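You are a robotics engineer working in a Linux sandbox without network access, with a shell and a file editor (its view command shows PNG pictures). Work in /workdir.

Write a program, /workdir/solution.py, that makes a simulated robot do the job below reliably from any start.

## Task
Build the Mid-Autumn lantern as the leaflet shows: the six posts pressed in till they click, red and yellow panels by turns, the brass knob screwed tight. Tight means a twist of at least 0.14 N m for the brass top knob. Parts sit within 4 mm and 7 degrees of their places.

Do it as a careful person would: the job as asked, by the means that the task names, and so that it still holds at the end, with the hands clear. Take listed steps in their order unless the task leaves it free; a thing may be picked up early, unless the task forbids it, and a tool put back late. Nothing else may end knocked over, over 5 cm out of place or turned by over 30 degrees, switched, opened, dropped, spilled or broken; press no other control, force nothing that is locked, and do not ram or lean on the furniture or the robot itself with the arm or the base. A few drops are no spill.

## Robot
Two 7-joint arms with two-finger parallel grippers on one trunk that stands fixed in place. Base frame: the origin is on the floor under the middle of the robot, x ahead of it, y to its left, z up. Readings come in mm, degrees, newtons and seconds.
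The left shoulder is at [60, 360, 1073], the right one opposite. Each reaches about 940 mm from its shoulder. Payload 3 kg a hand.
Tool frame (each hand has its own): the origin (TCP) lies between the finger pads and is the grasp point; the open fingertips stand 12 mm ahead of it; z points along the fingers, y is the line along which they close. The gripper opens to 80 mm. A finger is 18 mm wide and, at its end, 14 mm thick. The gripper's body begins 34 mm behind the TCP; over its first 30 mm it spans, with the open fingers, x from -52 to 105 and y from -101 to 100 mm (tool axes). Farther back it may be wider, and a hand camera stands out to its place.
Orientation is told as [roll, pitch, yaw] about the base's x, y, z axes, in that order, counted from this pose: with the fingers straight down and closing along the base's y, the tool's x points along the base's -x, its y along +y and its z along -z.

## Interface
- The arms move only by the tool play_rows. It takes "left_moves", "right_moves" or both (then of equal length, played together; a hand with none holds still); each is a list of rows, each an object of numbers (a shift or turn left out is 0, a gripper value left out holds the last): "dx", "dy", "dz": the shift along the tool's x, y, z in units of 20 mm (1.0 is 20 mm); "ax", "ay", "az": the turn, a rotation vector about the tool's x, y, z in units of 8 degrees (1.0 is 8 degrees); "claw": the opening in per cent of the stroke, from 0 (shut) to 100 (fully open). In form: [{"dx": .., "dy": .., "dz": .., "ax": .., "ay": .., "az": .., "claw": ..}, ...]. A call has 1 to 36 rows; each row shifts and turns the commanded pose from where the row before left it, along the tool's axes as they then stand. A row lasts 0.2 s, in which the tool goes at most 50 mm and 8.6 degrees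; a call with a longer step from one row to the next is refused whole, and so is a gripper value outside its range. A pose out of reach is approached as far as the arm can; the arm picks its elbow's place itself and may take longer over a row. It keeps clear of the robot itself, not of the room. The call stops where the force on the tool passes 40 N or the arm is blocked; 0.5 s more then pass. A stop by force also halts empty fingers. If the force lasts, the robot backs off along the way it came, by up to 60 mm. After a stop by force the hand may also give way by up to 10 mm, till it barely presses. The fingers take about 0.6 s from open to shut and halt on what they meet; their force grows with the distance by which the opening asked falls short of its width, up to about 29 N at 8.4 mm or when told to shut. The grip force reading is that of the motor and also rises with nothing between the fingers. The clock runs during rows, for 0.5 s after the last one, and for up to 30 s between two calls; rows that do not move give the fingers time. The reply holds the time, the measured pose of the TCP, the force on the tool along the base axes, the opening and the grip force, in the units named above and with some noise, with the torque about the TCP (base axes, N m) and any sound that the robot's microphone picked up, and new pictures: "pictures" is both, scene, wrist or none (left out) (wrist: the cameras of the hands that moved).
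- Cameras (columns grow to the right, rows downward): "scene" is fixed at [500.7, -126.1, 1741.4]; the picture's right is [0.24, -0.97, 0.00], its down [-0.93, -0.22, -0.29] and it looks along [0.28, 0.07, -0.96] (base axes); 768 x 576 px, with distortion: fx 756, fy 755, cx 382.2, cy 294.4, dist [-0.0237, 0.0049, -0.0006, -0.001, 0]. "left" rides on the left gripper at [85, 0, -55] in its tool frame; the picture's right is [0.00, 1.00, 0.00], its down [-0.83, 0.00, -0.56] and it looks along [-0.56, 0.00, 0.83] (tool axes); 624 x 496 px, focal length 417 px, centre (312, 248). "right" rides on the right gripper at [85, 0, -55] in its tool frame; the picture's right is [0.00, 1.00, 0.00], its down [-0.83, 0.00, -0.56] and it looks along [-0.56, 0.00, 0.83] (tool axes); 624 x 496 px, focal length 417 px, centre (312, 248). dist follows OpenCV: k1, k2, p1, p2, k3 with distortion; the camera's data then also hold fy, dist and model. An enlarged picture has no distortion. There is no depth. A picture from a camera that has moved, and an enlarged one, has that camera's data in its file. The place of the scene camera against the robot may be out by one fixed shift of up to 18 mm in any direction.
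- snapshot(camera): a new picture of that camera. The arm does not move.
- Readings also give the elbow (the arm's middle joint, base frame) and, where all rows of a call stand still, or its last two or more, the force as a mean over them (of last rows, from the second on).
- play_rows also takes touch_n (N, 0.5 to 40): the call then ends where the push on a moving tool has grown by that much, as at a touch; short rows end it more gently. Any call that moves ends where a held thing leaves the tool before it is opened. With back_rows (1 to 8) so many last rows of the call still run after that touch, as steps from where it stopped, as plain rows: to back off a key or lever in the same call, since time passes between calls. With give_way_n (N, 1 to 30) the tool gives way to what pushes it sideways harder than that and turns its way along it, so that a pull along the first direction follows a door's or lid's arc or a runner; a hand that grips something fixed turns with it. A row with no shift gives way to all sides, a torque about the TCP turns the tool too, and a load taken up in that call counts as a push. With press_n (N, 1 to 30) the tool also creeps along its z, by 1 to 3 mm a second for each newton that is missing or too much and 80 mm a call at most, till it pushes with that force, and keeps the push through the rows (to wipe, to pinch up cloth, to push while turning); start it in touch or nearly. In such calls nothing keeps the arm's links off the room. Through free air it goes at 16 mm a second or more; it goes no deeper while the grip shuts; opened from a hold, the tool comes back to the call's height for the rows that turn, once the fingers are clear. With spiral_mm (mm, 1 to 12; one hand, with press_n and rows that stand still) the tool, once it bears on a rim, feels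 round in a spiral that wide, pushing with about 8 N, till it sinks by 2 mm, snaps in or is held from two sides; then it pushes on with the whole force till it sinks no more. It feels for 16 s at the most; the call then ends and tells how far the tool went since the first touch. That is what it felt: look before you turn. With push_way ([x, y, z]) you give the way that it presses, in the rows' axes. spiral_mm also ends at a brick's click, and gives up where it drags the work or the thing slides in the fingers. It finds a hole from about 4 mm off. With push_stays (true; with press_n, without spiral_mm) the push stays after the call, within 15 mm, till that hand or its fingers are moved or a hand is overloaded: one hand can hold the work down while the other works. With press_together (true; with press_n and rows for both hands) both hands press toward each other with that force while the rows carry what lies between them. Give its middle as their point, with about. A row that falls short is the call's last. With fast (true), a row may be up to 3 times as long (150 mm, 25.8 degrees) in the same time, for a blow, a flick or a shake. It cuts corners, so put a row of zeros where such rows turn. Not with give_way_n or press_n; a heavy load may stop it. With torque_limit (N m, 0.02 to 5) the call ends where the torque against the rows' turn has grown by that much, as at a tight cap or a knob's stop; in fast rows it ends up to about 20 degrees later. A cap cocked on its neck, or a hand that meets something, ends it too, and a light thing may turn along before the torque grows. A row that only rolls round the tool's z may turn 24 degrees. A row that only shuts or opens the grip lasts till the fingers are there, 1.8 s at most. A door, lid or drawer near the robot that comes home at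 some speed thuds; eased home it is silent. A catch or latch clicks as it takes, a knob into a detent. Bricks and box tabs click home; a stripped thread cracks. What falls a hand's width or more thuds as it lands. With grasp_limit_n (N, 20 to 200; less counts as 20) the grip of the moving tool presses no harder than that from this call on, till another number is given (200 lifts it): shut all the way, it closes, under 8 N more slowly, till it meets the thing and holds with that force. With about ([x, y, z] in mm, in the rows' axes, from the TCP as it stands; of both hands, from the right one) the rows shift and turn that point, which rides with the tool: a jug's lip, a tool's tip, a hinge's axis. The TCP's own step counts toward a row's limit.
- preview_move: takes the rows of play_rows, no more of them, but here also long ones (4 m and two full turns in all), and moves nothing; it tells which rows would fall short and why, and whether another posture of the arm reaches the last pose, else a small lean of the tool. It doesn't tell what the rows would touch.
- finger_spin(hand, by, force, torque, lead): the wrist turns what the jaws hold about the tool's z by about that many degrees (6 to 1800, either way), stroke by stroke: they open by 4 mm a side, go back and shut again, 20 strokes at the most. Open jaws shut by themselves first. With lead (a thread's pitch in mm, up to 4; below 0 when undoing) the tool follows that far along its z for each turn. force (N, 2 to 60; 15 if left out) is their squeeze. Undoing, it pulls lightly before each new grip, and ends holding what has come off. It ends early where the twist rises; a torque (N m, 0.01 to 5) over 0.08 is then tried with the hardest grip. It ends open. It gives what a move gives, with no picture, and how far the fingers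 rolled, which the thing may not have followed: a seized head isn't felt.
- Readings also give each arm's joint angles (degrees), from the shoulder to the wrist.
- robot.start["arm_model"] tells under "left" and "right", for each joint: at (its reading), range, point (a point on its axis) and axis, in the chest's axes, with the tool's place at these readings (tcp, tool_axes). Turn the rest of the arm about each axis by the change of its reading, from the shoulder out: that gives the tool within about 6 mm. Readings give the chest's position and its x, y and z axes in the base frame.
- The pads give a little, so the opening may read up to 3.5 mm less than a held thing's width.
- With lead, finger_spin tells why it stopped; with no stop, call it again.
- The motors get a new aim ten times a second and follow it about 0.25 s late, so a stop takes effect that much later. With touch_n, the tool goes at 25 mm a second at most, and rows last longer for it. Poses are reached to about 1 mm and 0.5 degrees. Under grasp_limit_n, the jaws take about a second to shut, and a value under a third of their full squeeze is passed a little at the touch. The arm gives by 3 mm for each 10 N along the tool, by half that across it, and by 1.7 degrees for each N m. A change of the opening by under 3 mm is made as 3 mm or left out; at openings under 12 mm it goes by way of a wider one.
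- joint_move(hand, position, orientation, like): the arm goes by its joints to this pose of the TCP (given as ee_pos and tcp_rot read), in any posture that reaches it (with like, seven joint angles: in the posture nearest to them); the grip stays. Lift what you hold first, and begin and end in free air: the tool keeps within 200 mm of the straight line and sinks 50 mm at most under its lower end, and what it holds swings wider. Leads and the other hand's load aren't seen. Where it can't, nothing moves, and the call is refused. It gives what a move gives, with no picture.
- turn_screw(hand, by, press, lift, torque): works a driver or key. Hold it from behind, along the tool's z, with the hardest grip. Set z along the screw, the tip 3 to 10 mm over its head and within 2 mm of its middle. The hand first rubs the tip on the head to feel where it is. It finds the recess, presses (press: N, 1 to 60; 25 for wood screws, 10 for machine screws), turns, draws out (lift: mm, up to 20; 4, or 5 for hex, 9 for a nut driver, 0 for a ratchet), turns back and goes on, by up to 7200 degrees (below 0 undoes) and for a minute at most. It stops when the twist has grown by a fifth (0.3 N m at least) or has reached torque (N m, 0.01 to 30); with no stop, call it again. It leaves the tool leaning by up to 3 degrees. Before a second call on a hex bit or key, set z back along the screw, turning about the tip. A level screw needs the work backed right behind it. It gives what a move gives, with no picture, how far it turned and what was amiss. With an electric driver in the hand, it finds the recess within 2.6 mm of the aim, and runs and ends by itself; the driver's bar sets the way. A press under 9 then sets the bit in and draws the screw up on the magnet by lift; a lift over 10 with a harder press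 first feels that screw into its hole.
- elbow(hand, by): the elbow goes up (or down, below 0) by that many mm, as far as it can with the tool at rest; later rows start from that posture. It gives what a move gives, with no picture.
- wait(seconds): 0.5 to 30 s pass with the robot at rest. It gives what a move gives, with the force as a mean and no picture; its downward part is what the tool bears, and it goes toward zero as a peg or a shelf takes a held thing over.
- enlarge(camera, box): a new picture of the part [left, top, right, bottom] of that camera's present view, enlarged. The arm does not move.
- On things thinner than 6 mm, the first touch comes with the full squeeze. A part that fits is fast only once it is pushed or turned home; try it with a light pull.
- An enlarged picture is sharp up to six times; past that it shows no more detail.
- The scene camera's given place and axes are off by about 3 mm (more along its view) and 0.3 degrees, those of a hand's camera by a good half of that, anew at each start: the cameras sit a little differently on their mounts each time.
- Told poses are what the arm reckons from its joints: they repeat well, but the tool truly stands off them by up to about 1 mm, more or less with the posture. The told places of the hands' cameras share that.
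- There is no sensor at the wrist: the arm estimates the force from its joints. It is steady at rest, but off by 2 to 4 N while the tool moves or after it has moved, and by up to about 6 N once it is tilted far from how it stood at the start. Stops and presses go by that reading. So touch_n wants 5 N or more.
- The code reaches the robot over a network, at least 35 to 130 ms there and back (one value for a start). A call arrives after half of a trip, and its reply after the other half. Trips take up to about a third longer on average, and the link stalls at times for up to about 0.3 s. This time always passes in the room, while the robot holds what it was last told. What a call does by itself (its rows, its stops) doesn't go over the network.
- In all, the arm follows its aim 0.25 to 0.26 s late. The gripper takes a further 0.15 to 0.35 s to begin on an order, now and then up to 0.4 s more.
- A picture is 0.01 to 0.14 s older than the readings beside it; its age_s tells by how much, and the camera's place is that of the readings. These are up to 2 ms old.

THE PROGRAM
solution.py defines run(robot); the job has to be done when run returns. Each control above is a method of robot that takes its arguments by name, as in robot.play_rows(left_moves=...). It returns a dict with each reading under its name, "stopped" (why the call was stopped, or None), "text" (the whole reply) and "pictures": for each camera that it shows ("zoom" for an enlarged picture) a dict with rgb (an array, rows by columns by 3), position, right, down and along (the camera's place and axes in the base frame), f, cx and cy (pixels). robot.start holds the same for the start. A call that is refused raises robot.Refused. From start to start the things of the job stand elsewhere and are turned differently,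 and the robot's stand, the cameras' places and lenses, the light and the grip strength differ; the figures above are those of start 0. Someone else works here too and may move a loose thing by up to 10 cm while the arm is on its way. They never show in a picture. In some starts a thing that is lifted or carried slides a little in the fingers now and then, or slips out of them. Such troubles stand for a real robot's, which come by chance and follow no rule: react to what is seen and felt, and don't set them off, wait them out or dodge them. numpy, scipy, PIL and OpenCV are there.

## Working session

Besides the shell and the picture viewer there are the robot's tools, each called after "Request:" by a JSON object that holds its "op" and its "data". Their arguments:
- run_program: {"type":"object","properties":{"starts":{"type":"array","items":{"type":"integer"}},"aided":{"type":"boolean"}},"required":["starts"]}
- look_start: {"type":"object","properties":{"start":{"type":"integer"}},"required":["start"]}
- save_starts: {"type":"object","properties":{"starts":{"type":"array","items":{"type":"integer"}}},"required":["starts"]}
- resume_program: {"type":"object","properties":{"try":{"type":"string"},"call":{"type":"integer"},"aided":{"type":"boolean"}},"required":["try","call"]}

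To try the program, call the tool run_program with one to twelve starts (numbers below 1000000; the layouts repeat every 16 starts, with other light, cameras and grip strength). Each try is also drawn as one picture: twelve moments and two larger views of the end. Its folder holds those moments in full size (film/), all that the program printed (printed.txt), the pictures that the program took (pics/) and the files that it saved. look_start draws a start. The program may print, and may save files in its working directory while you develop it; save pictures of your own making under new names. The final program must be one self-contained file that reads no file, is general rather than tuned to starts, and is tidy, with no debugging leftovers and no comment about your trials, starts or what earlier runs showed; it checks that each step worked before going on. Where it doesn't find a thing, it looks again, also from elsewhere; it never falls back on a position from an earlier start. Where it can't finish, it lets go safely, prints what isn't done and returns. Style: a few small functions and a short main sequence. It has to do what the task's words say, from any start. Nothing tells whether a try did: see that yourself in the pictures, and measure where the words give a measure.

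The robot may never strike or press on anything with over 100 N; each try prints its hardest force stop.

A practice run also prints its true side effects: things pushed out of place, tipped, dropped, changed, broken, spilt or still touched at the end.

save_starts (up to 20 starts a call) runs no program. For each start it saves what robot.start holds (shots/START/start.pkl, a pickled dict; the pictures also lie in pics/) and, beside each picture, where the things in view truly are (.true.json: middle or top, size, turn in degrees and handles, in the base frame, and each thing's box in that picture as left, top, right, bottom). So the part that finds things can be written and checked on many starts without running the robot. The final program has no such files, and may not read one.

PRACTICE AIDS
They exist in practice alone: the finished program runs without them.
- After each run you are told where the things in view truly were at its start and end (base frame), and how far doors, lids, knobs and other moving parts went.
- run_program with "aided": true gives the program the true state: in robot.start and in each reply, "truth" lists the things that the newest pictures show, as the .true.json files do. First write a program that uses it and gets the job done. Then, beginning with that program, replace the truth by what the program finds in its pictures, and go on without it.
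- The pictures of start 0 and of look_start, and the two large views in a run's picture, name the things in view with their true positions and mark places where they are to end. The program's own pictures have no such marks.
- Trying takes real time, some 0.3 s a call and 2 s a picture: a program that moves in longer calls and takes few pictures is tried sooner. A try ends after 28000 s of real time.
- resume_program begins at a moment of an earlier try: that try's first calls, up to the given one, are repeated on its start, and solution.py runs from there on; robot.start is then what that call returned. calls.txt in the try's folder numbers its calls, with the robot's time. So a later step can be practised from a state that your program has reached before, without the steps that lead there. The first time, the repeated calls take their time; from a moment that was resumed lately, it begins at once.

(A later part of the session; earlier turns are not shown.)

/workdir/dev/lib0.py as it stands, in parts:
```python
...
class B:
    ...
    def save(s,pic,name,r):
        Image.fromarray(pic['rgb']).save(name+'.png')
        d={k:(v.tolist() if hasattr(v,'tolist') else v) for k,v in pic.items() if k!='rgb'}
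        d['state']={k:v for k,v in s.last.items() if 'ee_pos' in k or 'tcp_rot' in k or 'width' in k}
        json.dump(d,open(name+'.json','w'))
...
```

View /workdir/tmp/m1.png

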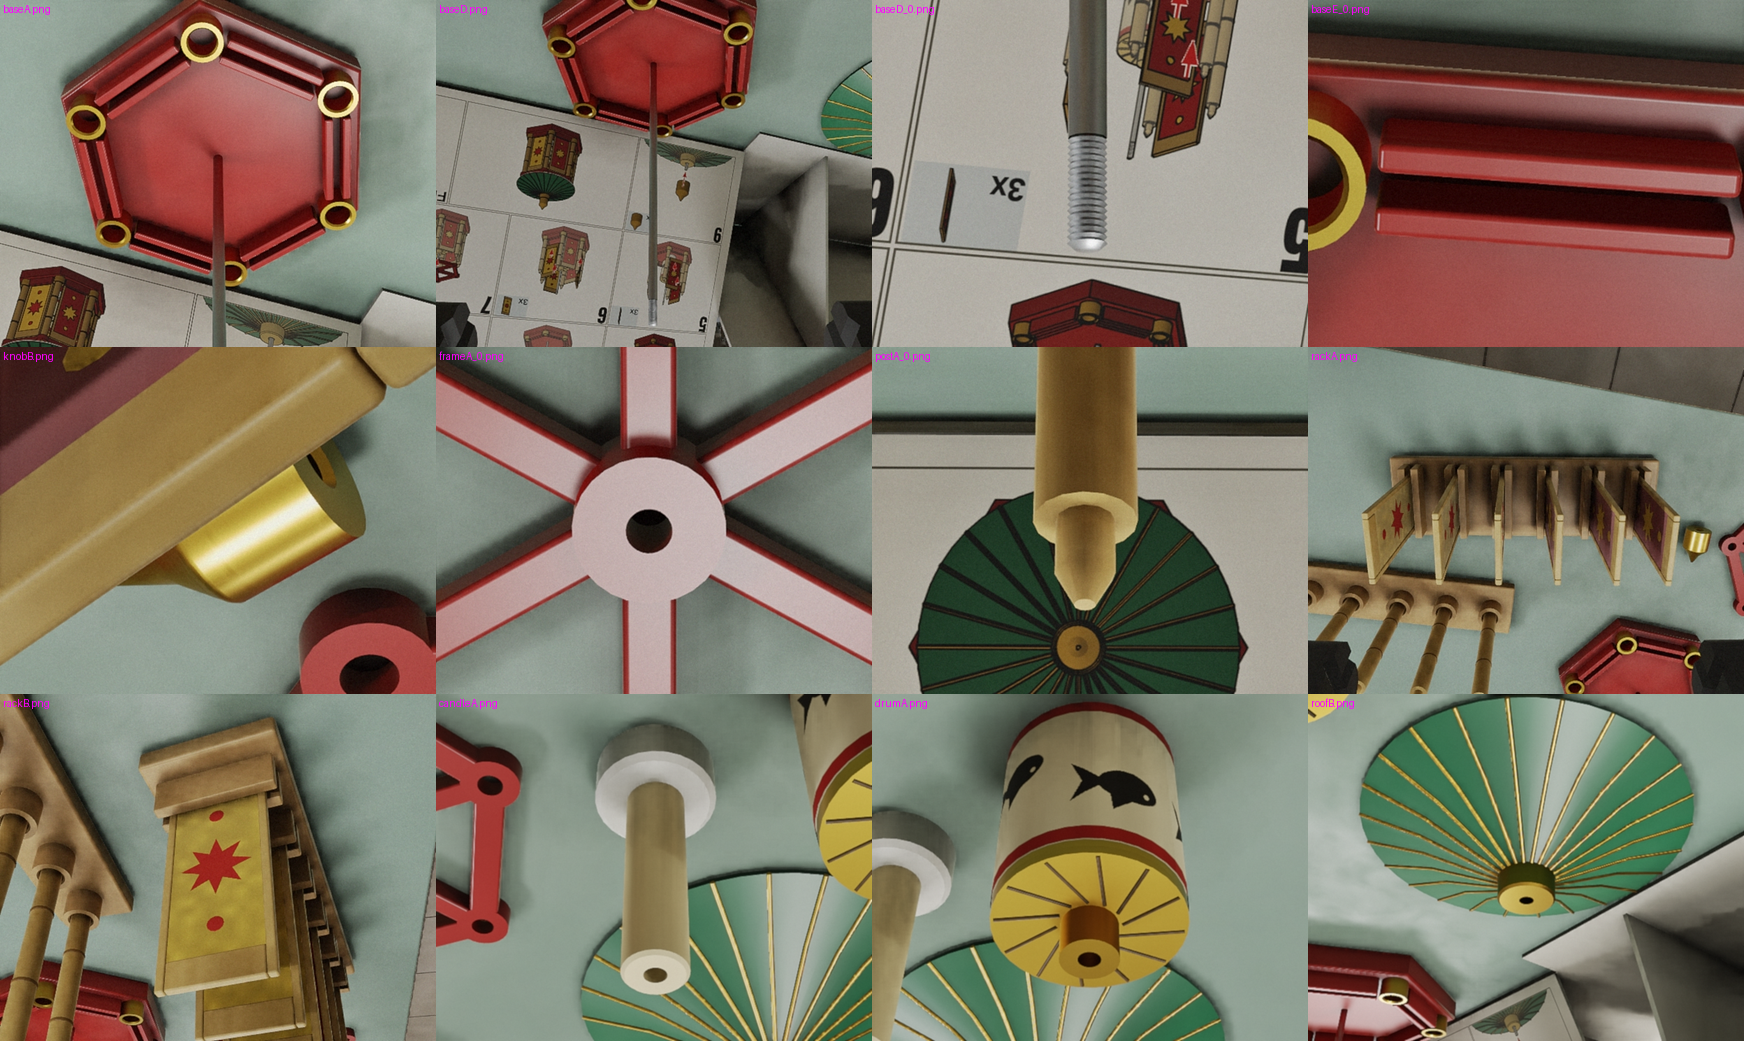

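```bash
cd /workdir; cat > dev/meas.py <<'EOF'
import numpy as np, json, cv2
from PIL import Image
from scipy.spatial.transform import Rotation as Rot
from scipy.optimize import least_squares
class V:
    def __init__(s,name):
        d=json.load(open(name+'.json')); s.name=name
        s.rgb=np.array(Image.open(name+'.png').convert('RGB'))
        s.img=cv2.GaussianBlur(s.rgb.astype(np.float32),(0,0),1.0)
        s.C0=np.array(d['position']); s.M0=np.array([d['right'],d['down'],d['along']]); s.f=d['f']; s.c=np.array([d['cx'],d['cy']]); s.fix(np.zeros(6)); s.d=d
    def fix(s,k):
        s.C=s.C0+s.M0.T@k[:3]; s.M=Rot.from_rotvec(np.radians(k[3:])).as_matrix()@s.M0
    def proj(s,P):
        q=(P-s.C)@s.M.T; return s.c+s.f*q[...,:2]/q[...,2:]
    def at(s,uv,z):
        d=np.append((np.array(uv)-s.c)/s.f,1)@s.M; return s.C+d*(z-s.C[2])/d[2]
def circle(c,r,n=32,a0=0,a1=360):
    a=np.radians(np.linspace(a0,a1,n,endpoint=False)); u=np.c_[np.cos(a),np.sin(a),0*a]
    return np.array(c)+r*u,np.c_[-u[:,1],u[:,0],0*a]
def seg(a,b,n=10):
    a,b=np.array(a,float),np.array(b,float); t=np.linspace(.1,.9,n)[:,None]
    return a+t*(b-a),np.tile((b-a)/np.linalg.norm(b-a),(n,1))
def arc(c,r,eye,n=24,half=80,back=False):
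    a=np.degrees(np.arctan2(eye[1]-c[1],eye[0]-c[0]))+(180 if back else 0); return circle(c,r,n,a-half,a+half)
def sides(c,r,z0,z1,eye,n=12):
    d=eye[:2]-np.array(c[:2]); L=np.linalg.norm(d); a=np.arctan2(d[1],d[0]); b=np.arccos(min(1,r/L))
    return cat([seg([c[0]+r*np.cos(a+s*b),c[1]+r*np.sin(a+s*b),z0],[c[0]+r*np.cos(a+s*b),c[1]+r*np.sin(a+s*b),z1],n) for s in(-1,1)])
def cat(l): return np.vstack([a[0] for a in l]),np.vstack([a[1] for a in l])
def find(v,P,T,w):
    uv=v.proj(P); t=v.proj(P+.01*T)-uv; t/=np.linalg.norm(t,axis=1)[:,None]; n=np.c_[-t[:,1],t[:,0]]
    k=v.f/np.median((P-v.C)@v.M[2]); W=max(2,int(w*k)); s=np.arange(-W-1,W+2)
    g=uv[:,None]+n[:,None]*s[None,:,None]
    pr=cv2.remap(v.img,(g[...,0]-.5).astype('f4'),(g[...,1]-.5).astype('f4'),cv2.INTER_LINEAR,borderMode=cv2.BORDER_REPLICATE)
    G=np.linalg.norm(pr[:,2:]-pr[:,:-2],axis=2); s=s[1:-1]
    i=np.argmax(G*np.exp(-.5*(s/W)**2),1); ok=(i>0)&(i<len(s)-1); i=np.clip(i,1,len(s)-2); r=np.arange(len(i))
    a,b,c=G[r,i-1],G[r,i],G[r,i+1]; off=s[i]+np.clip(.5*(a-c)/(a-2*b+c-1e-9),-.5,.5)
    ok&=(b>5)&(uv>3).all(1)&(uv<np.array(v.rgb.shape[1::-1])-3).all(1)
    return uv+n*off[:,None],n,ok/k
def fit(views,model,p,free,widths=(3,2,1,.7,.5),cal=None,show=None):
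    p=dict(p); nc=6 if cal is None else 0; x=np.r_[[p[k] for k in free],np.zeros(nc)]
    def pts(x):
        q=dict(p,**dict(zip(free,x)))
        for v in views: v.fix(x[-6:] if nc else cal)
        return [model(type('P',(),q),v) for v in views]
    for w in widths:
        obs=[find(v,*m,w) for v,m in zip(views,pts(x))]
        def res(x): return np.concatenate([((v.proj(m[0])-o[0])*o[1]).sum(1)*o[2] for v,m,o in zip(views,pts(x),obs)]+([x[-6:]*np.array([.1]*3+[1]*3)*.2] if nc else []))
        r=least_squares(res,x,loss='cauchy',f_scale=w/4); x=r.x
    print({k:round(float(a),2) for k,a in zip(free,x)},'cal',np.round(x[-6:],2) if nc else '','med res',np.round(np.median(np.abs(r.fun[r.fun!=0])),3))
    if show:
        out=[]
        for v,m in zip(views,pts(x)):
            im=v.rgb.copy()
            for u in v.proj(m[0]): cv2.circle(im,tuple(int(a) for a in np.clip(u-.5,-99,9999)*16),16,(0,255,255),-1,cv2.LINE_AA,4)
            out.append(im)
        show+=out
    return dict(p,**dict(zip(free,x))),(x[-6:] if nc else cal)
def sheet(ims,name,cols=3,sc=.8):
    ims=[cv2.resize(i,None,fx=sc,fy=sc,interpolation=cv2.INTER_AREA) for i in ims]
    while len(ims)%cols: ims.append(ims[0]*0)
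    Image.fromarray(np.vstack([np.hstack(ims[i:i+cols]) for i in range(0,len(ims),cols)])).save(name)
EOF
cat > tmp/m1.py <<'EOF'
import sys; sys.path.insert(0,'dev')
from meas import *
D='runs/005_start0/'
vs=[V(D+n) for n in ['baseA','baseB','baseC','baseD','baseE']]
for uv in [(289,61),(483,141),(483,308),(329,390),(161,333),(122,173)]: print(vs[0].at(uv,750).round(1))
def u(a): return np.array([np.cos(np.radians(a)),np.sin(np.radians(a)),0])
def base(p,v): return cat([circle(np.array([p.x,p.y,p.z])+p.R*u(p.a+60*k),p.r,24) for k in range(6)])
S=[np.zeros((496,624,3),'u1')]
p,cal=fit(vs,base,dict(x=824,y=-41,z=748,a=-94,R=69,r=9.3),['x','y','z','a','R','r'],widths=(4,3,2,1.5,1,.7,.5),show=S)
sheet(S[1:],'tmp/m1.png')
for v in vs: fit([v],base,p,['x','y','z','a'],widths=(1,.5),cal=cal)
np.save('tmp/calR',cal)
EOF
python3 tmp/m1.py
```

```text
[761.2 -72.7 750. ]
[765.9  -6.  750. ]
[826.6  23.  750. ]
[882.  -14.9 750. ]
[876.6 -82.1 750. ]
[ 816.1 -111.   750. ]
{'x': 823.76, 'y': -40.8, 'z': 751.94, 'a': -94.13, 'R': 67.07, 'r': 7.97} cal [-0.96  2.24  1.26  0.03 -0.31  0.03] med res 0.163
{'x': 823.77, 'y': -40.82, 'z': 752.03, 'a': -94.14} cal  med res 0.166
{'x': 823.79, 'y': -40.7, 'z': 751.59, 'a': -94.16} cal  med res 0.143
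{'x': 823.64, 'y': -40.81, 'z': 752.13, 'a': -94.12} cal  med res 0.157
{'x': 823.42, 'y': -40.93, 'z': 752.32, 'a': -94.04} cal  med res 0.208
{'x': 823.79, 'y': -40.65, 'z': 751.74, 'a': -94.07} cal  med res 0.096
```

View /workdir/tmp/m1.png

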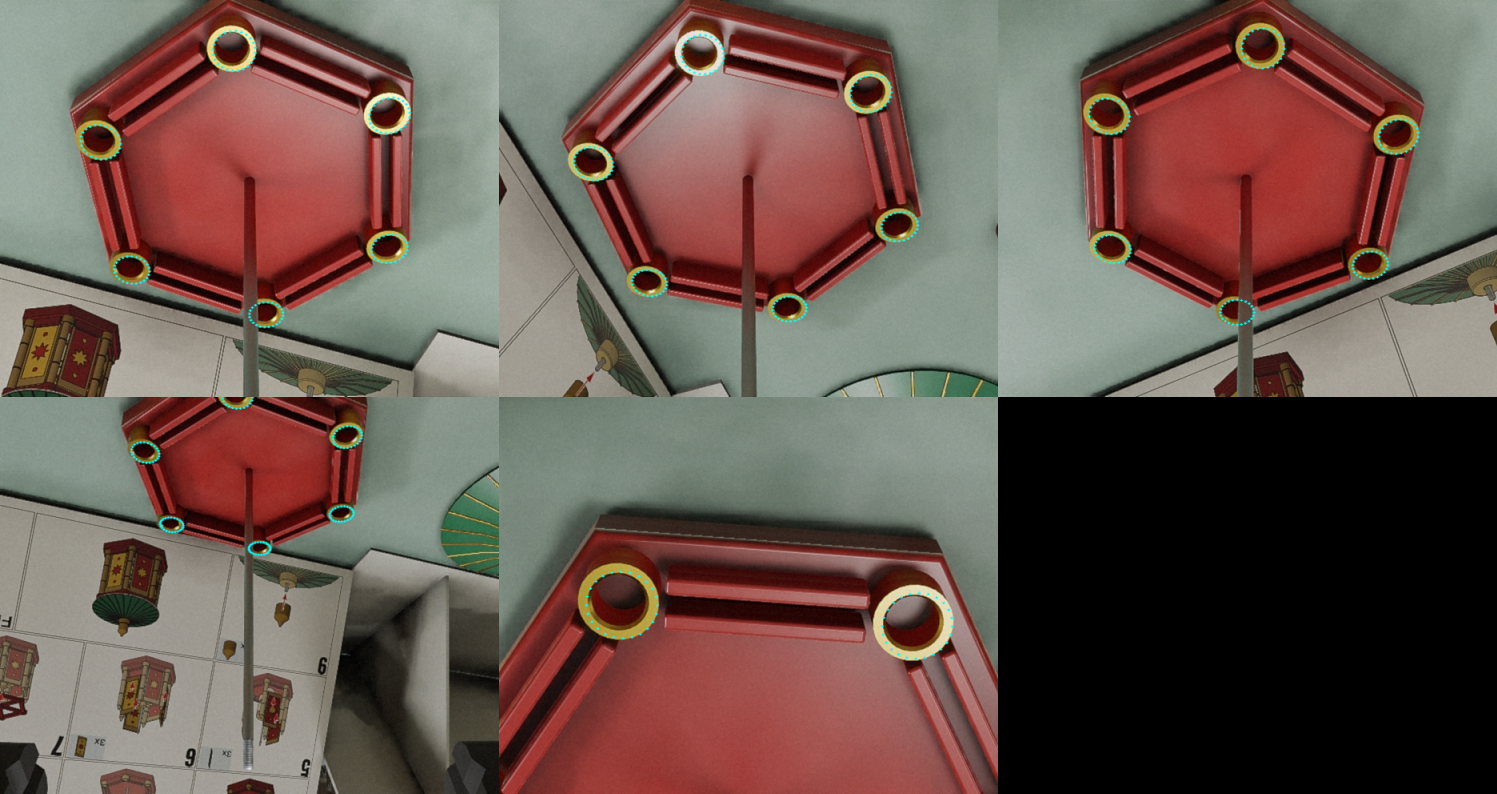

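```bash
cd /workdir; cat > tmp/m1.py <<'EOF'
import sys; sys.path.insert(0,'dev')
from meas import *
D='runs/005_start0/'
vs=[V(D+n) for n in ['baseA','baseB','baseC','baseD','baseE']]
def u(a): return np.array([np.cos(np.radians(a)),np.sin(np.radians(a)),0])
def base(p,v): return cat([circle(np.array([p.x,p.y,p.z])+p.R*u(p.a+60*k),p.r,24) for k in range(6)])
S=[]
p,cal=fit(vs,base,dict(x=824,y=-41,z=750.5,a=-94,R=68,r=10),['x','y','z','a','R','r'],widths=(2,1.5,1.5,1,1,.7,.5),show=S)
for v in vs: fit([v],base,p,['x','y','z','a'],widths=(1,.5),cal=cal)
np.save('tmp/calR',cal)
# orthophoto of close view at ring height
def ortho(v,c,z,half,res,ang=0):
    g=np.arange(-half,half,res); X,Y=np.meshgrid(g,g)
    P=np.array([c[0],c[1],z])+X[...,None]*u(ang-90)+Y[...,None]*u(ang+180)
    uv=v.proj(P)-.5; im=cv2.remap(v.rgb,uv[...,0].astype('f4'),uv[...,1].astype('f4'),cv2.INTER_LINEAR)
    for k in range(-int(half),int(half)+1):
        i=int((k+half)/res); L=16 if k%5==0 else 6
        if i<len(g): im[i,:L]=(0,255,255); im[:L,i]=(0,255,255); im[i,len(g)//2:len(g)//2+L]=(0,255,255)
    return im
c=np.array([p['x'],p['y'],0])
vE=V(D+'baseE'); vE.fix(cal); v0=V(D+'baseE_0'); v0.fix(cal)
ims=[ortho(vE,c+p['R']*u(p['a']-60),p['z'],15,.06,-4),ortho(v0,c+p['R']*.866*u(p['a']-90),p['z'],15,.06,-4)]
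vs[0].fix(cal); ims.append(ortho(vs[0],c+p['R']*.866*u(p['a']-150),p['z'],15,.06,-4-60))
def rails(p,v):
    o=[]
    for k in range(6):
        n=u(p.a+30+60*k); t=u(p.a+120+60*k); m=np.array([p.x,p.y,p.zr])+n*p.R*.866
        for s in(-1,1): o.append(seg(m+s*p.h*n-20*t,m+s*p.h*n+20*t,8))
    return cat(o)
for zr in (746,748,750):
  for h in (3,6): fit(vs,rails,dict(p,zr=zr,h=h),['zr','h'],widths=(1,.7,.5),cal=cal)
def hexa(p,v):
    c=np.array([p.x,p.y,p.zr]); return cat([seg(c+p.h*u(p.a+60*k),c+p.h*u(p.a+60*k+60)) for k in range(6)])
for zr in (734,737): fit(vs,hexa,dict(p,zr=zr,h=83),['zr','h'],widths=(2,1,.7,.5),cal=cal)
fit(vs,base,dict(p,r=7.4),['z','r'],widths=(.7,.5),cal=cal)
fit(vs,base,dict(p,r=6.4,z=p['z']-1),['z','r'],widths=(.7,.5),cal=cal)
fit(vs,lambda p,v:arc([p.x,p.y,p.zr],2.5,v.C),dict(p,zr=738),['zr'],widths=(3,2,1),cal=cal)
vr=V(D+'baseD_0')
fit([vr,vs[3]],lambda p,v:sides([p.x,p.y],p.h,760,900,v.C,40),dict(p,h=2.5),['h'],widths=(1,.5),cal=cal)
sheet(ims+[cv2.resize(i,(500,500)) for i in (S[0],S[1],S[4])],'tmp/m1.png',3,1)
EOF
python3 tmp/m1.py
```

```text
{'x': 823.73, 'y': -40.83, 'z': 752.88, 'a': -94.7, 'R': 66.73, 'r': 8.86} cal [-2.    2.32  2.32 -0.06 -0.45 -0.45] med res 0.229
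{'x': 823.82, 'y': -40.95, 'z': 752.94, 'a': -94.78} cal  med res 0.241
{'x': 823.68, 'y': -40.78, 'z': 752.85, 'a': -94.62} cal  med res 0.234
{'x': 823.8, 'y': -40.91, 'z': 752.79, 'a': -94.74} cal  med res 0.186
{'x': 824.48, 'y': -41.01, 'z': 752.31, 'a': -94.78} cal  med res 0.275
{'x': 823.36, 'y': -40.88, 'z': 753.3, 'a': -94.77} cal  med res 0.102
{'zr': 746.31, 'h': 2.66} cal  med res 0.265
{'zr': 746.01, 'h': 5.95} cal  med res 0.283
{'zr': 747.84, 'h': 3.47} cal  med res 0.335
{'zr': 747.63, 'h': 5.74} cal  med res 0.355
{'zr': 750.44, 'h': 2.41} cal  med res 0.245
{'zr': 750.35, 'h': 6.08} cal  med res 0.217
{'zr': 736.75, 'h': 82.48} cal  med res 0.32
{'zr': 737.81, 'h': 82.32} cal  med res 0.272
{'z': 751.88, 'r': 7.59} cal  med res 0.244
{'z': 750.83, 'r': 6.4} cal  med res 0.263
{'zr': 738.94} cal  med res 0.247
{'h': 2.41} cal  med res 0.584Traceback (most recent call last):
  File "/workdir/tmp/m1.py", line 40, in <module>
    sheet(ims+[cv2.resize(i,(500,500)) for i in (S[0],S[1],S[4])],'tmp/m1.png',3,1)
                                                 ~^^^
IndexError: list index out of range
```

View /workdir/tmp/m1.png

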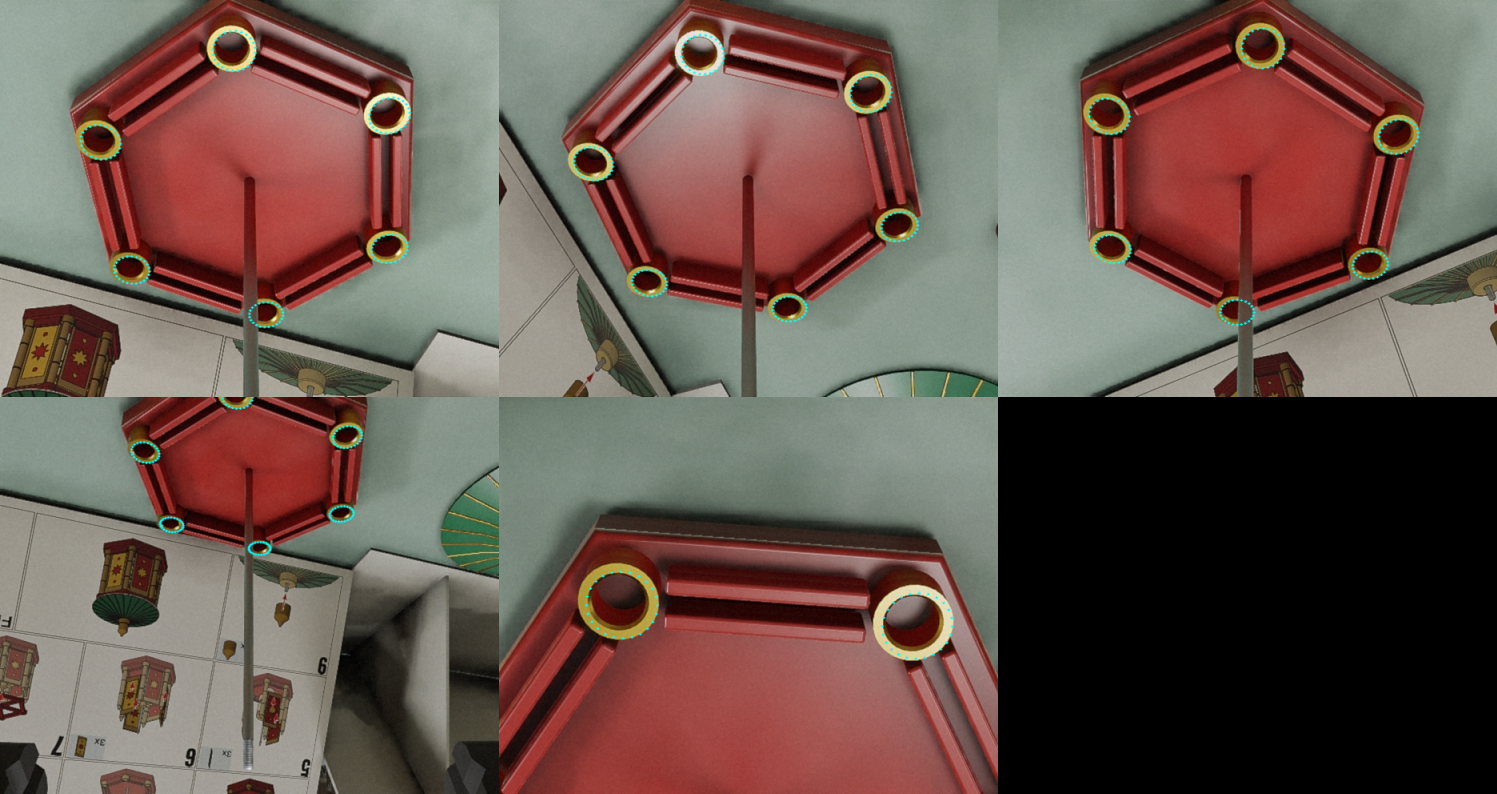

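```bash
cd /workdir; python3 - <<'EOF'
s=open('dev/meas.py').read()
s=s.replace("def find(v,P,T,w):","def find(v,P,T,w,chan=None):")
s=s.replace("G=np.linalg.norm(pr[:,2:]-pr[:,:-2],axis=2); s=s[1:-1]","G=np.linalg.norm(pr[:,2:]-pr[:,:-2],axis=2) if chan is None else (pr[:,2:]-pr[:,:-2])@np.array(chan,'f4'); s=s[1:-1]")
s=s.replace("cal=None,show=None):","cal=None,show=None,chan=None):").replace("find(v,*m,w)","find(v,*m,w,chan)").replace("    if show:","    if show is not None:")
open('dev/meas.py','w').write(s)
s=open('tmp/m1.py').read()
s=s.replace("widths=(2,1.5,1.5,1,1,.7,.5),show=S)","widths=(4,3,2,1.5,1,1,.7,.5),show=S,chan=(0,-1,0))").replace("widths=(1,.5),cal=cal)\nnp.save","widths=(1,.5),cal=cal,chan=(0,-1,0))\nnp.save")
open('tmp/m1.py','w').write(s)
EOF
python3 tmp/m1.py
```

```text
{'x': 823.79, 'y': -40.56, 'z': 749.22, 'a': -94.14, 'R': 67.86, 'r': 9.32} cal [ 0.13  1.42 -0.21  0.04 -0.34  0.04] med res 0.063
{'x': 823.68, 'y': -40.56, 'z': 749.13, 'a': -94.16} cal  med res 0.041
{'x': 823.88, 'y': -40.48, 'z': 749.09, 'a': -94.13} cal  med res 0.037
{'x': 823.73, 'y': -40.56, 'z': 749.42, 'a': -94.13} cal  med res 0.036
{'x': 823.68, 'y': -40.51, 'z': 749.34, 'a': -94.09} cal  med res 0.061
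{'x': 823.94, 'y': -40.51, 'z': 748.89, 'a': -94.19} cal  med res 0.05
{'zr': 745.97, 'h': 3.22} cal  med res 0.308
{'zr': 748.32, 'h': 5.8} cal  med res 0.147
{'zr': 749.0, 'h': 2.4} cal  med res 0.104
{'zr': 748.81, 'h': 6.1} cal  med res 0.123
{'zr': 749.01, 'h': 2.4} cal  med res 0.107
{'zr': 748.82, 'h': 6.1} cal  med res 0.124
{'zr': 735.9, 'h': 82.41} cal  med res 0.158
{'zr': 735.96, 'h': 82.39} cal  med res 0.18
{'z': 749.33, 'r': 6.85} cal  med res 0.096
{'z': 748.21, 'r': 6.37} cal  med res 0.195
{'zr': 737.49} cal  med res 0.047
{'h': 2.55} cal  med res 0.16
```

View /workdir/tmp/m1.png

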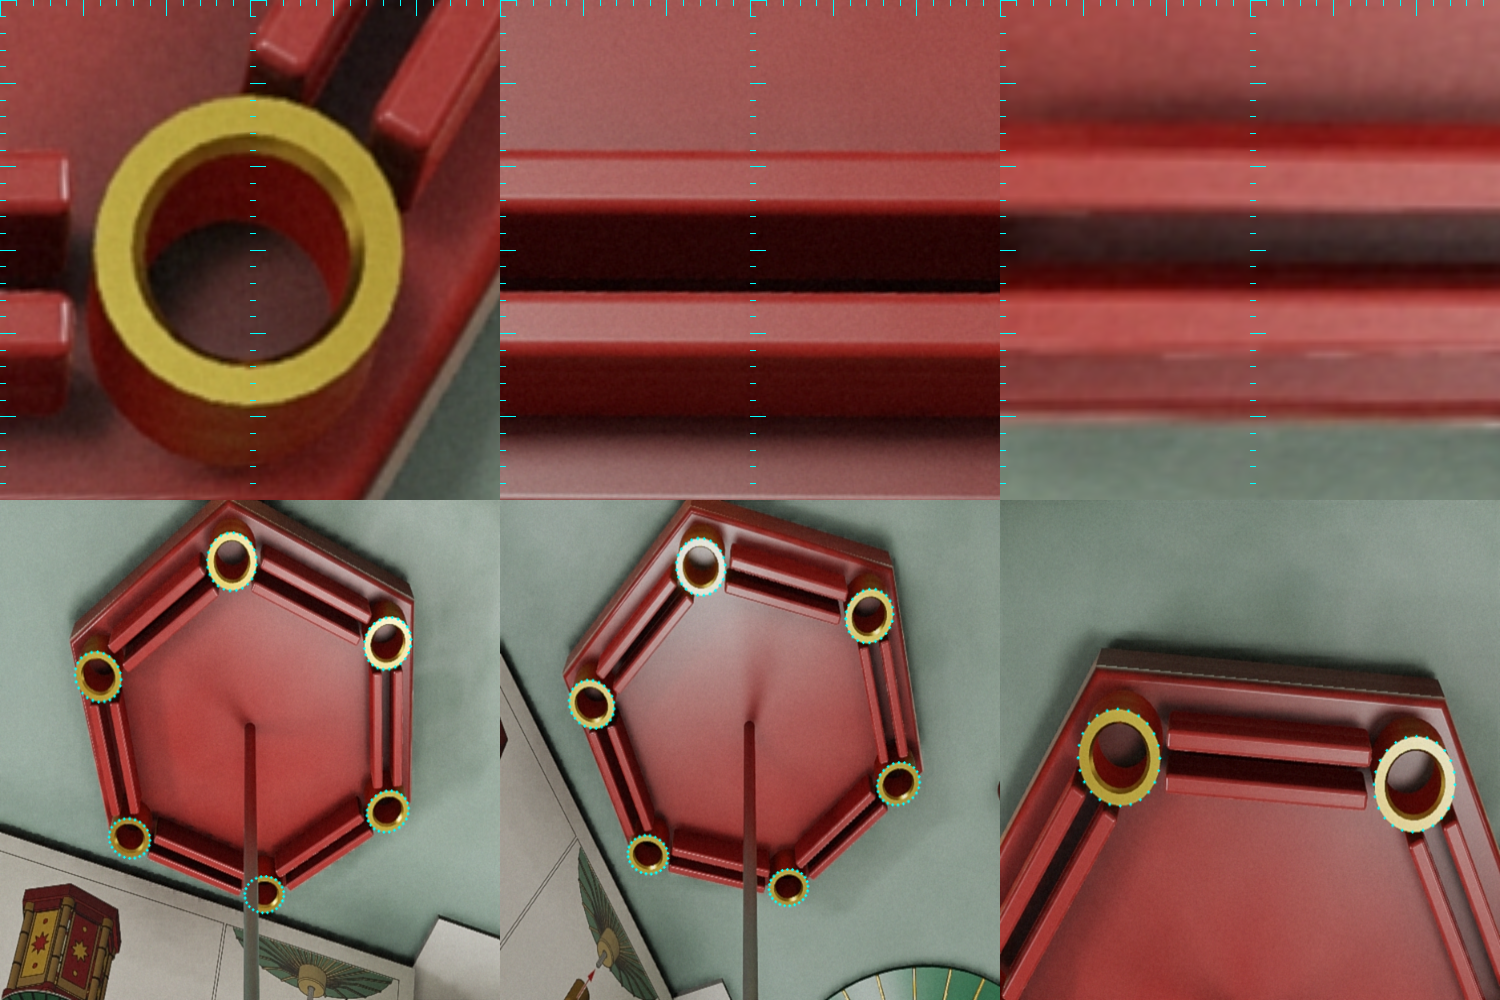

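```bash
cd /workdir; cat > tmp/m2.py <<'EOF'
import sys; sys.path.insert(0,'dev')
from meas import *
D='runs/005_start0/'; E='runs/003_start0/'
calR=np.load('tmp/calR.npy')
def u(a): return np.array([np.cos(np.radians(a)),np.sin(np.radians(a)),0])
S=[]
print('frame')
vs=[V(D+'frameA'),V(D+'frameA_0'),V(E+'frame0')]
def frame(p,v):
    c=np.array([p.x,p.y,p.z]); return cat([circle(c+p.R*u(p.a+60*k),p.r,16) for k in range(6)]+[circle(c+[0,0,p.h],p.rc,24)])
pf,_=fit(vs,frame,dict(x=655,y=75,z=729,a=-90,R=68,r=4,h=5,rc=3.4),['x','y','z','a','R','r','h','rc'],widths=(3,2,1,.5),cal=calR,chan=(1,0,0),show=S)
fit(vs,lambda p,v:cat([circle([p.x,p.y,p.z+p.h],p.r1)]),dict(pf,r1=11),['r1'],widths=(1,.5),cal=calR)
fit(vs,lambda p,v:cat([arc(np.array([p.x,p.y,p.z])+p.R*u(p.a+60*k),p.r1,np.array([p.x,p.y]),back=True) for k in range(6)]),dict(pf,r1=9.3),['r1'],widths=(1,.5),cal=calR)
def bars(p,v):
    c=np.array([p.x,p.y,p.z1]); return cat([seg(c+15*u(p.a+60*k)+s*p.w*u(p.a+60*k+90),c+52*u(p.a+60*k)+s*p.w*u(p.a+60*k+90)) for k in range(6) for s in(-1,1)])
fit(vs,bars,dict(pf,z1=pf['z'],w=3.7),['z1','w'],widths=(1,.5),cal=calR)
def rim(p,v):
    c=np.array([p.x,p.y,p.z1]); return cat([seg(c+(58.9+s*p.w)*u(p.a+60*k+30)-20*u(p.a+60*k+120),c+(58.9+s*p.w)*u(p.a+60*k+30)+20*u(p.a+60*k+120)) for k in range(6) for s in(-1,1)])
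fit(vs,rim,dict(pf,z1=pf['z'],w=4.5),['z1','w'],widths=(1,.5),cal=calR)
vl=[V(D+'frameB'),V(D+'frameB_0')]
def axial(levels):
    def m(p,v):
        o=[]
        for kind,*k in levels:
            g=[getattr(p,a) if isinstance(a,str) else a for a in k]
            if kind=='c': o.append(circle([p.x,p.y,g[1]],g[0]))
            if kind=='n': o.append(arc([p.x,p.y,g[1]],g[0],v.C,half=70))
            if kind=='f': o.append(arc([p.x,p.y,g[1]],g[0],v.C,half=70,back=True))
            if kind=='s': o.append(sides([p.x,p.y],*g,v.C))
        return cat(o)
    return m
_,calL=fit(vl,frame,pf,[],widths=(4,3,2,1,.5),chan=(1,0,0),show=S)
print('candle'); vs=[V(D+'candleA'),V(D+'candleB'),V(E+'candle0')]
p,_=fit(vs,axial([('c','rh','zt')]),dict(x=674,y=192,rh=3.2,zt=804),['x','y','rh','zt'],widths=(3,2,1,.5),cal=calL,chan=(1,0,0))
p,_=fit(vs,axial([('c','rh','zt'),('s','r',750,800),('n','R',720),('c','R1','z1')]),dict(p,r=9,R=19,R1=19,z1=732),['x','y','r','R','R1','z1'],widths=(2,1,.5),cal=calL,show=S)
print('drum'); vs=[V(D+'drumA'),V(D+'drumB'),V(E+'drum0')]
p,_=fit(vs,axial([('c','rh','zt')]),dict(x=664,y=267,rh=3.2,zt=799),['x','y','rh','zt'],widths=(3,2,1,.5),cal=calL,chan=(1,0,0))
p,_=fit(vs,axial([('c','rh','zt'),('c','r','zt'),('n','R',720),('c','R','z1'),('s','R',725,780)]),dict(p,r=8,R=27,z1=787),['x','y','r','R','z1'],widths=(3,2,1,.5),cal=calL,show=S)
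print('roof'); vs=[V(D+n) for n in ['roofA','roofA_0','roofB','roofB_0']]
p,_=fit(vs,axial([('c','rh','zt')]),dict(x=805,y=195,rh=3.2,zt=762),['x','y','rh','zt'],widths=(3,2,1,.5),cal=calL,chan=(1,0,0))
p,_=fit(vs,axial([('c','rh','zt'),('c','r','zt'),('c','R','z0'),('n','r','z1')]),dict(p,r=13,R=79,z0=721,z1=749),['x','y','r','R','z1','z0'],widths=(3,2,1,.5),cal=calL,show=S)
np.save('tmp/calL',calL)
sheet([S[i] for i in (0,3,5,6,8,9,11,12,14)],'tmp/m1.png',3,.7)
EOF
python3 tmp/m2.py
```

```text
frame
{'x': 655.54, 'y': 75.37, 'z': 728.62, 'a': -89.84, 'R': 68.09, 'r': 3.96, 'h': 6.04, 'rc': 3.18} cal  med res 0.058
{'r1': 11.07} cal  med res 0.066
{'r1': 9.49} cal  med res 0.063
{'z1': 728.5, 'w': 3.21} cal  med res 0.095
{'z1': 728.5, 'w': 4.61} cal  med res 0.118
{} cal [ 0.89 -0.52 -2.13  0.02 -0.01  0.04] med res 0.08
candle
{'x': 674.28, 'y': 192.7, 'rh': 3.05, 'zt': 804.68} cal  med res 0.018
{'x': 674.28, 'y': 192.71, 'r': 8.98, 'R': 18.82, 'R1': 19.05, 'z1': 734.62} cal  med res 0.041
drum
{'x': 664.22, 'y': 267.57, 'rh': 3.04, 'zt': 799.74} cal  med res 0.049
{'x': 664.21, 'y': 267.56, 'r': 8.05, 'R': 27.02, 'z1': 787.69} cal  med res 0.068
roof
{'x': 804.97, 'y': 195.75, 'rh': 3.16, 'zt': 762.92} cal  med res 0.087
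{'x': 804.94, 'y': 195.73, 'r': 12.05, 'R': 78.95, 'z1': 749.97, 'z0': 723.89} cal  med res 0.086
```

View /workdir/tmp/m1.png

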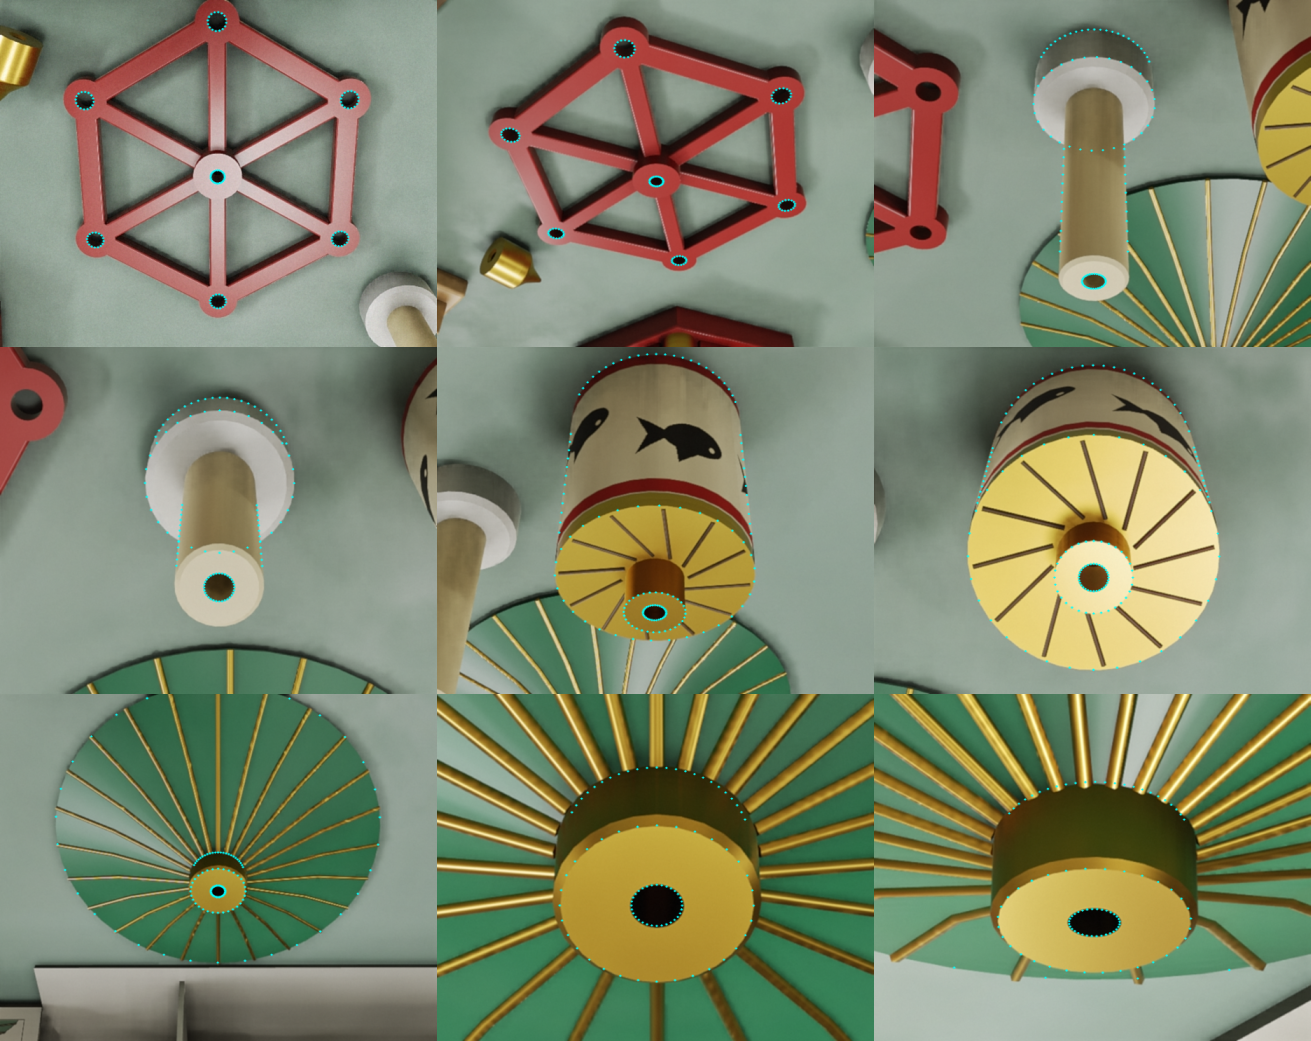

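```bash
cd /workdir; cat > tmp/m3.py <<'EOF'
import sys; sys.path.insert(0,'dev')
from meas import *
D='runs/005_start0/'; E='runs/003_start0/'
calR=np.load('tmp/calR.npy')
def u(a): return np.array([np.cos(np.radians(a)),np.sin(np.radians(a)),0])
def plane(v,c,ex,ey,hx,hy,res):
    v.fix(calR); X,Y=np.meshgrid(np.arange(-hx,hx,res),np.arange(-hy,hy,res))
    P=np.array(c)+X[...,None]*np.array(ex)+Y[...,None]*np.array(ey); uv=v.proj(P)-.5
    im=cv2.remap(v.rgb,uv[...,0].astype('f4'),uv[...,1].astype('f4'),cv2.INTER_LINEAR); st=5 if hx<40 else 10
    for k in range(-int(hy//st*st),int(hy),st): im[int((k+hy)/res),::4]=(0,255,255) if k else (255,0,255)
    for k in range(-int(hx//st*st),int(hx),st): im[::4,int((k+hx)/res)]=(0,255,255) if k else (255,0,255)
    return im
def tri(obs):
    A=np.zeros((3,3)); b=np.zeros(3)
    for v,uv in obs:
        v.fix(calR); d=v.at(uv,0)-v.C; d/=np.linalg.norm(d); Q=np.eye(3)-np.outer(d,d); A+=Q; b+=Q@v.C
    return np.linalg.solve(A,b).round(1)
ims=[plane(V(D+'knobA'),[659,-28,731.6],u(5),u(-85),25,25,.1),
     plane(V(D+'postA_0'),[757,-244,850],u(-90),[0,0,-1],25,25,.1),
     plane(V(D+'rackB'),[657,-284,790],u(9),[0,0,-1],75,75,.3),
     plane(V(D+'rackA'),[641,-189,732],u(-81),u(189),150,150,.6),
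     plane(V(D+'postA'),[757,-244,790],u(-90),[0,0,-1],75,75,.3),
     plane(V(D+'baseD_0'),[823.8,-40.6,910],u(-70),[0,0,-1],25,25,.1)]
sheet([cv2.resize(i,(500,500)) for i in ims],'tmp/m1.png',3,1)
vs=[V(D+'knobA'),V(E+'knob0'),V(D+'knobB')]
def knob(p,v):
    a=u(p.a); Rk=np.c_[[0,0,1],np.cross(a,[0,0,1]),a]; c=np.array([p.x,p.y,p.z]); e=(v.C-c)@Rk
    P,T=cat([circle([0,0,0],p.r),sides([0,0],p.r,0,18,e),circle([0,0,0],p.rh)]); return P@Rk.T+c,T@Rk.T
fit(vs[:2],knob,dict(x=642,y=-29.5,z=731.6,a=5,r=11,rh=4),['x','y','z','a','r','rh'],widths=(3,2,1,.5),cal=calR)
EOF
python3 tmp/m3.py
```

```text
{'x': 643.7, 'y': -29.58, 'z': 731.53, 'a': 4.92, 'r': 10.95, 'rh': 4.05} cal  med res 0.026
```

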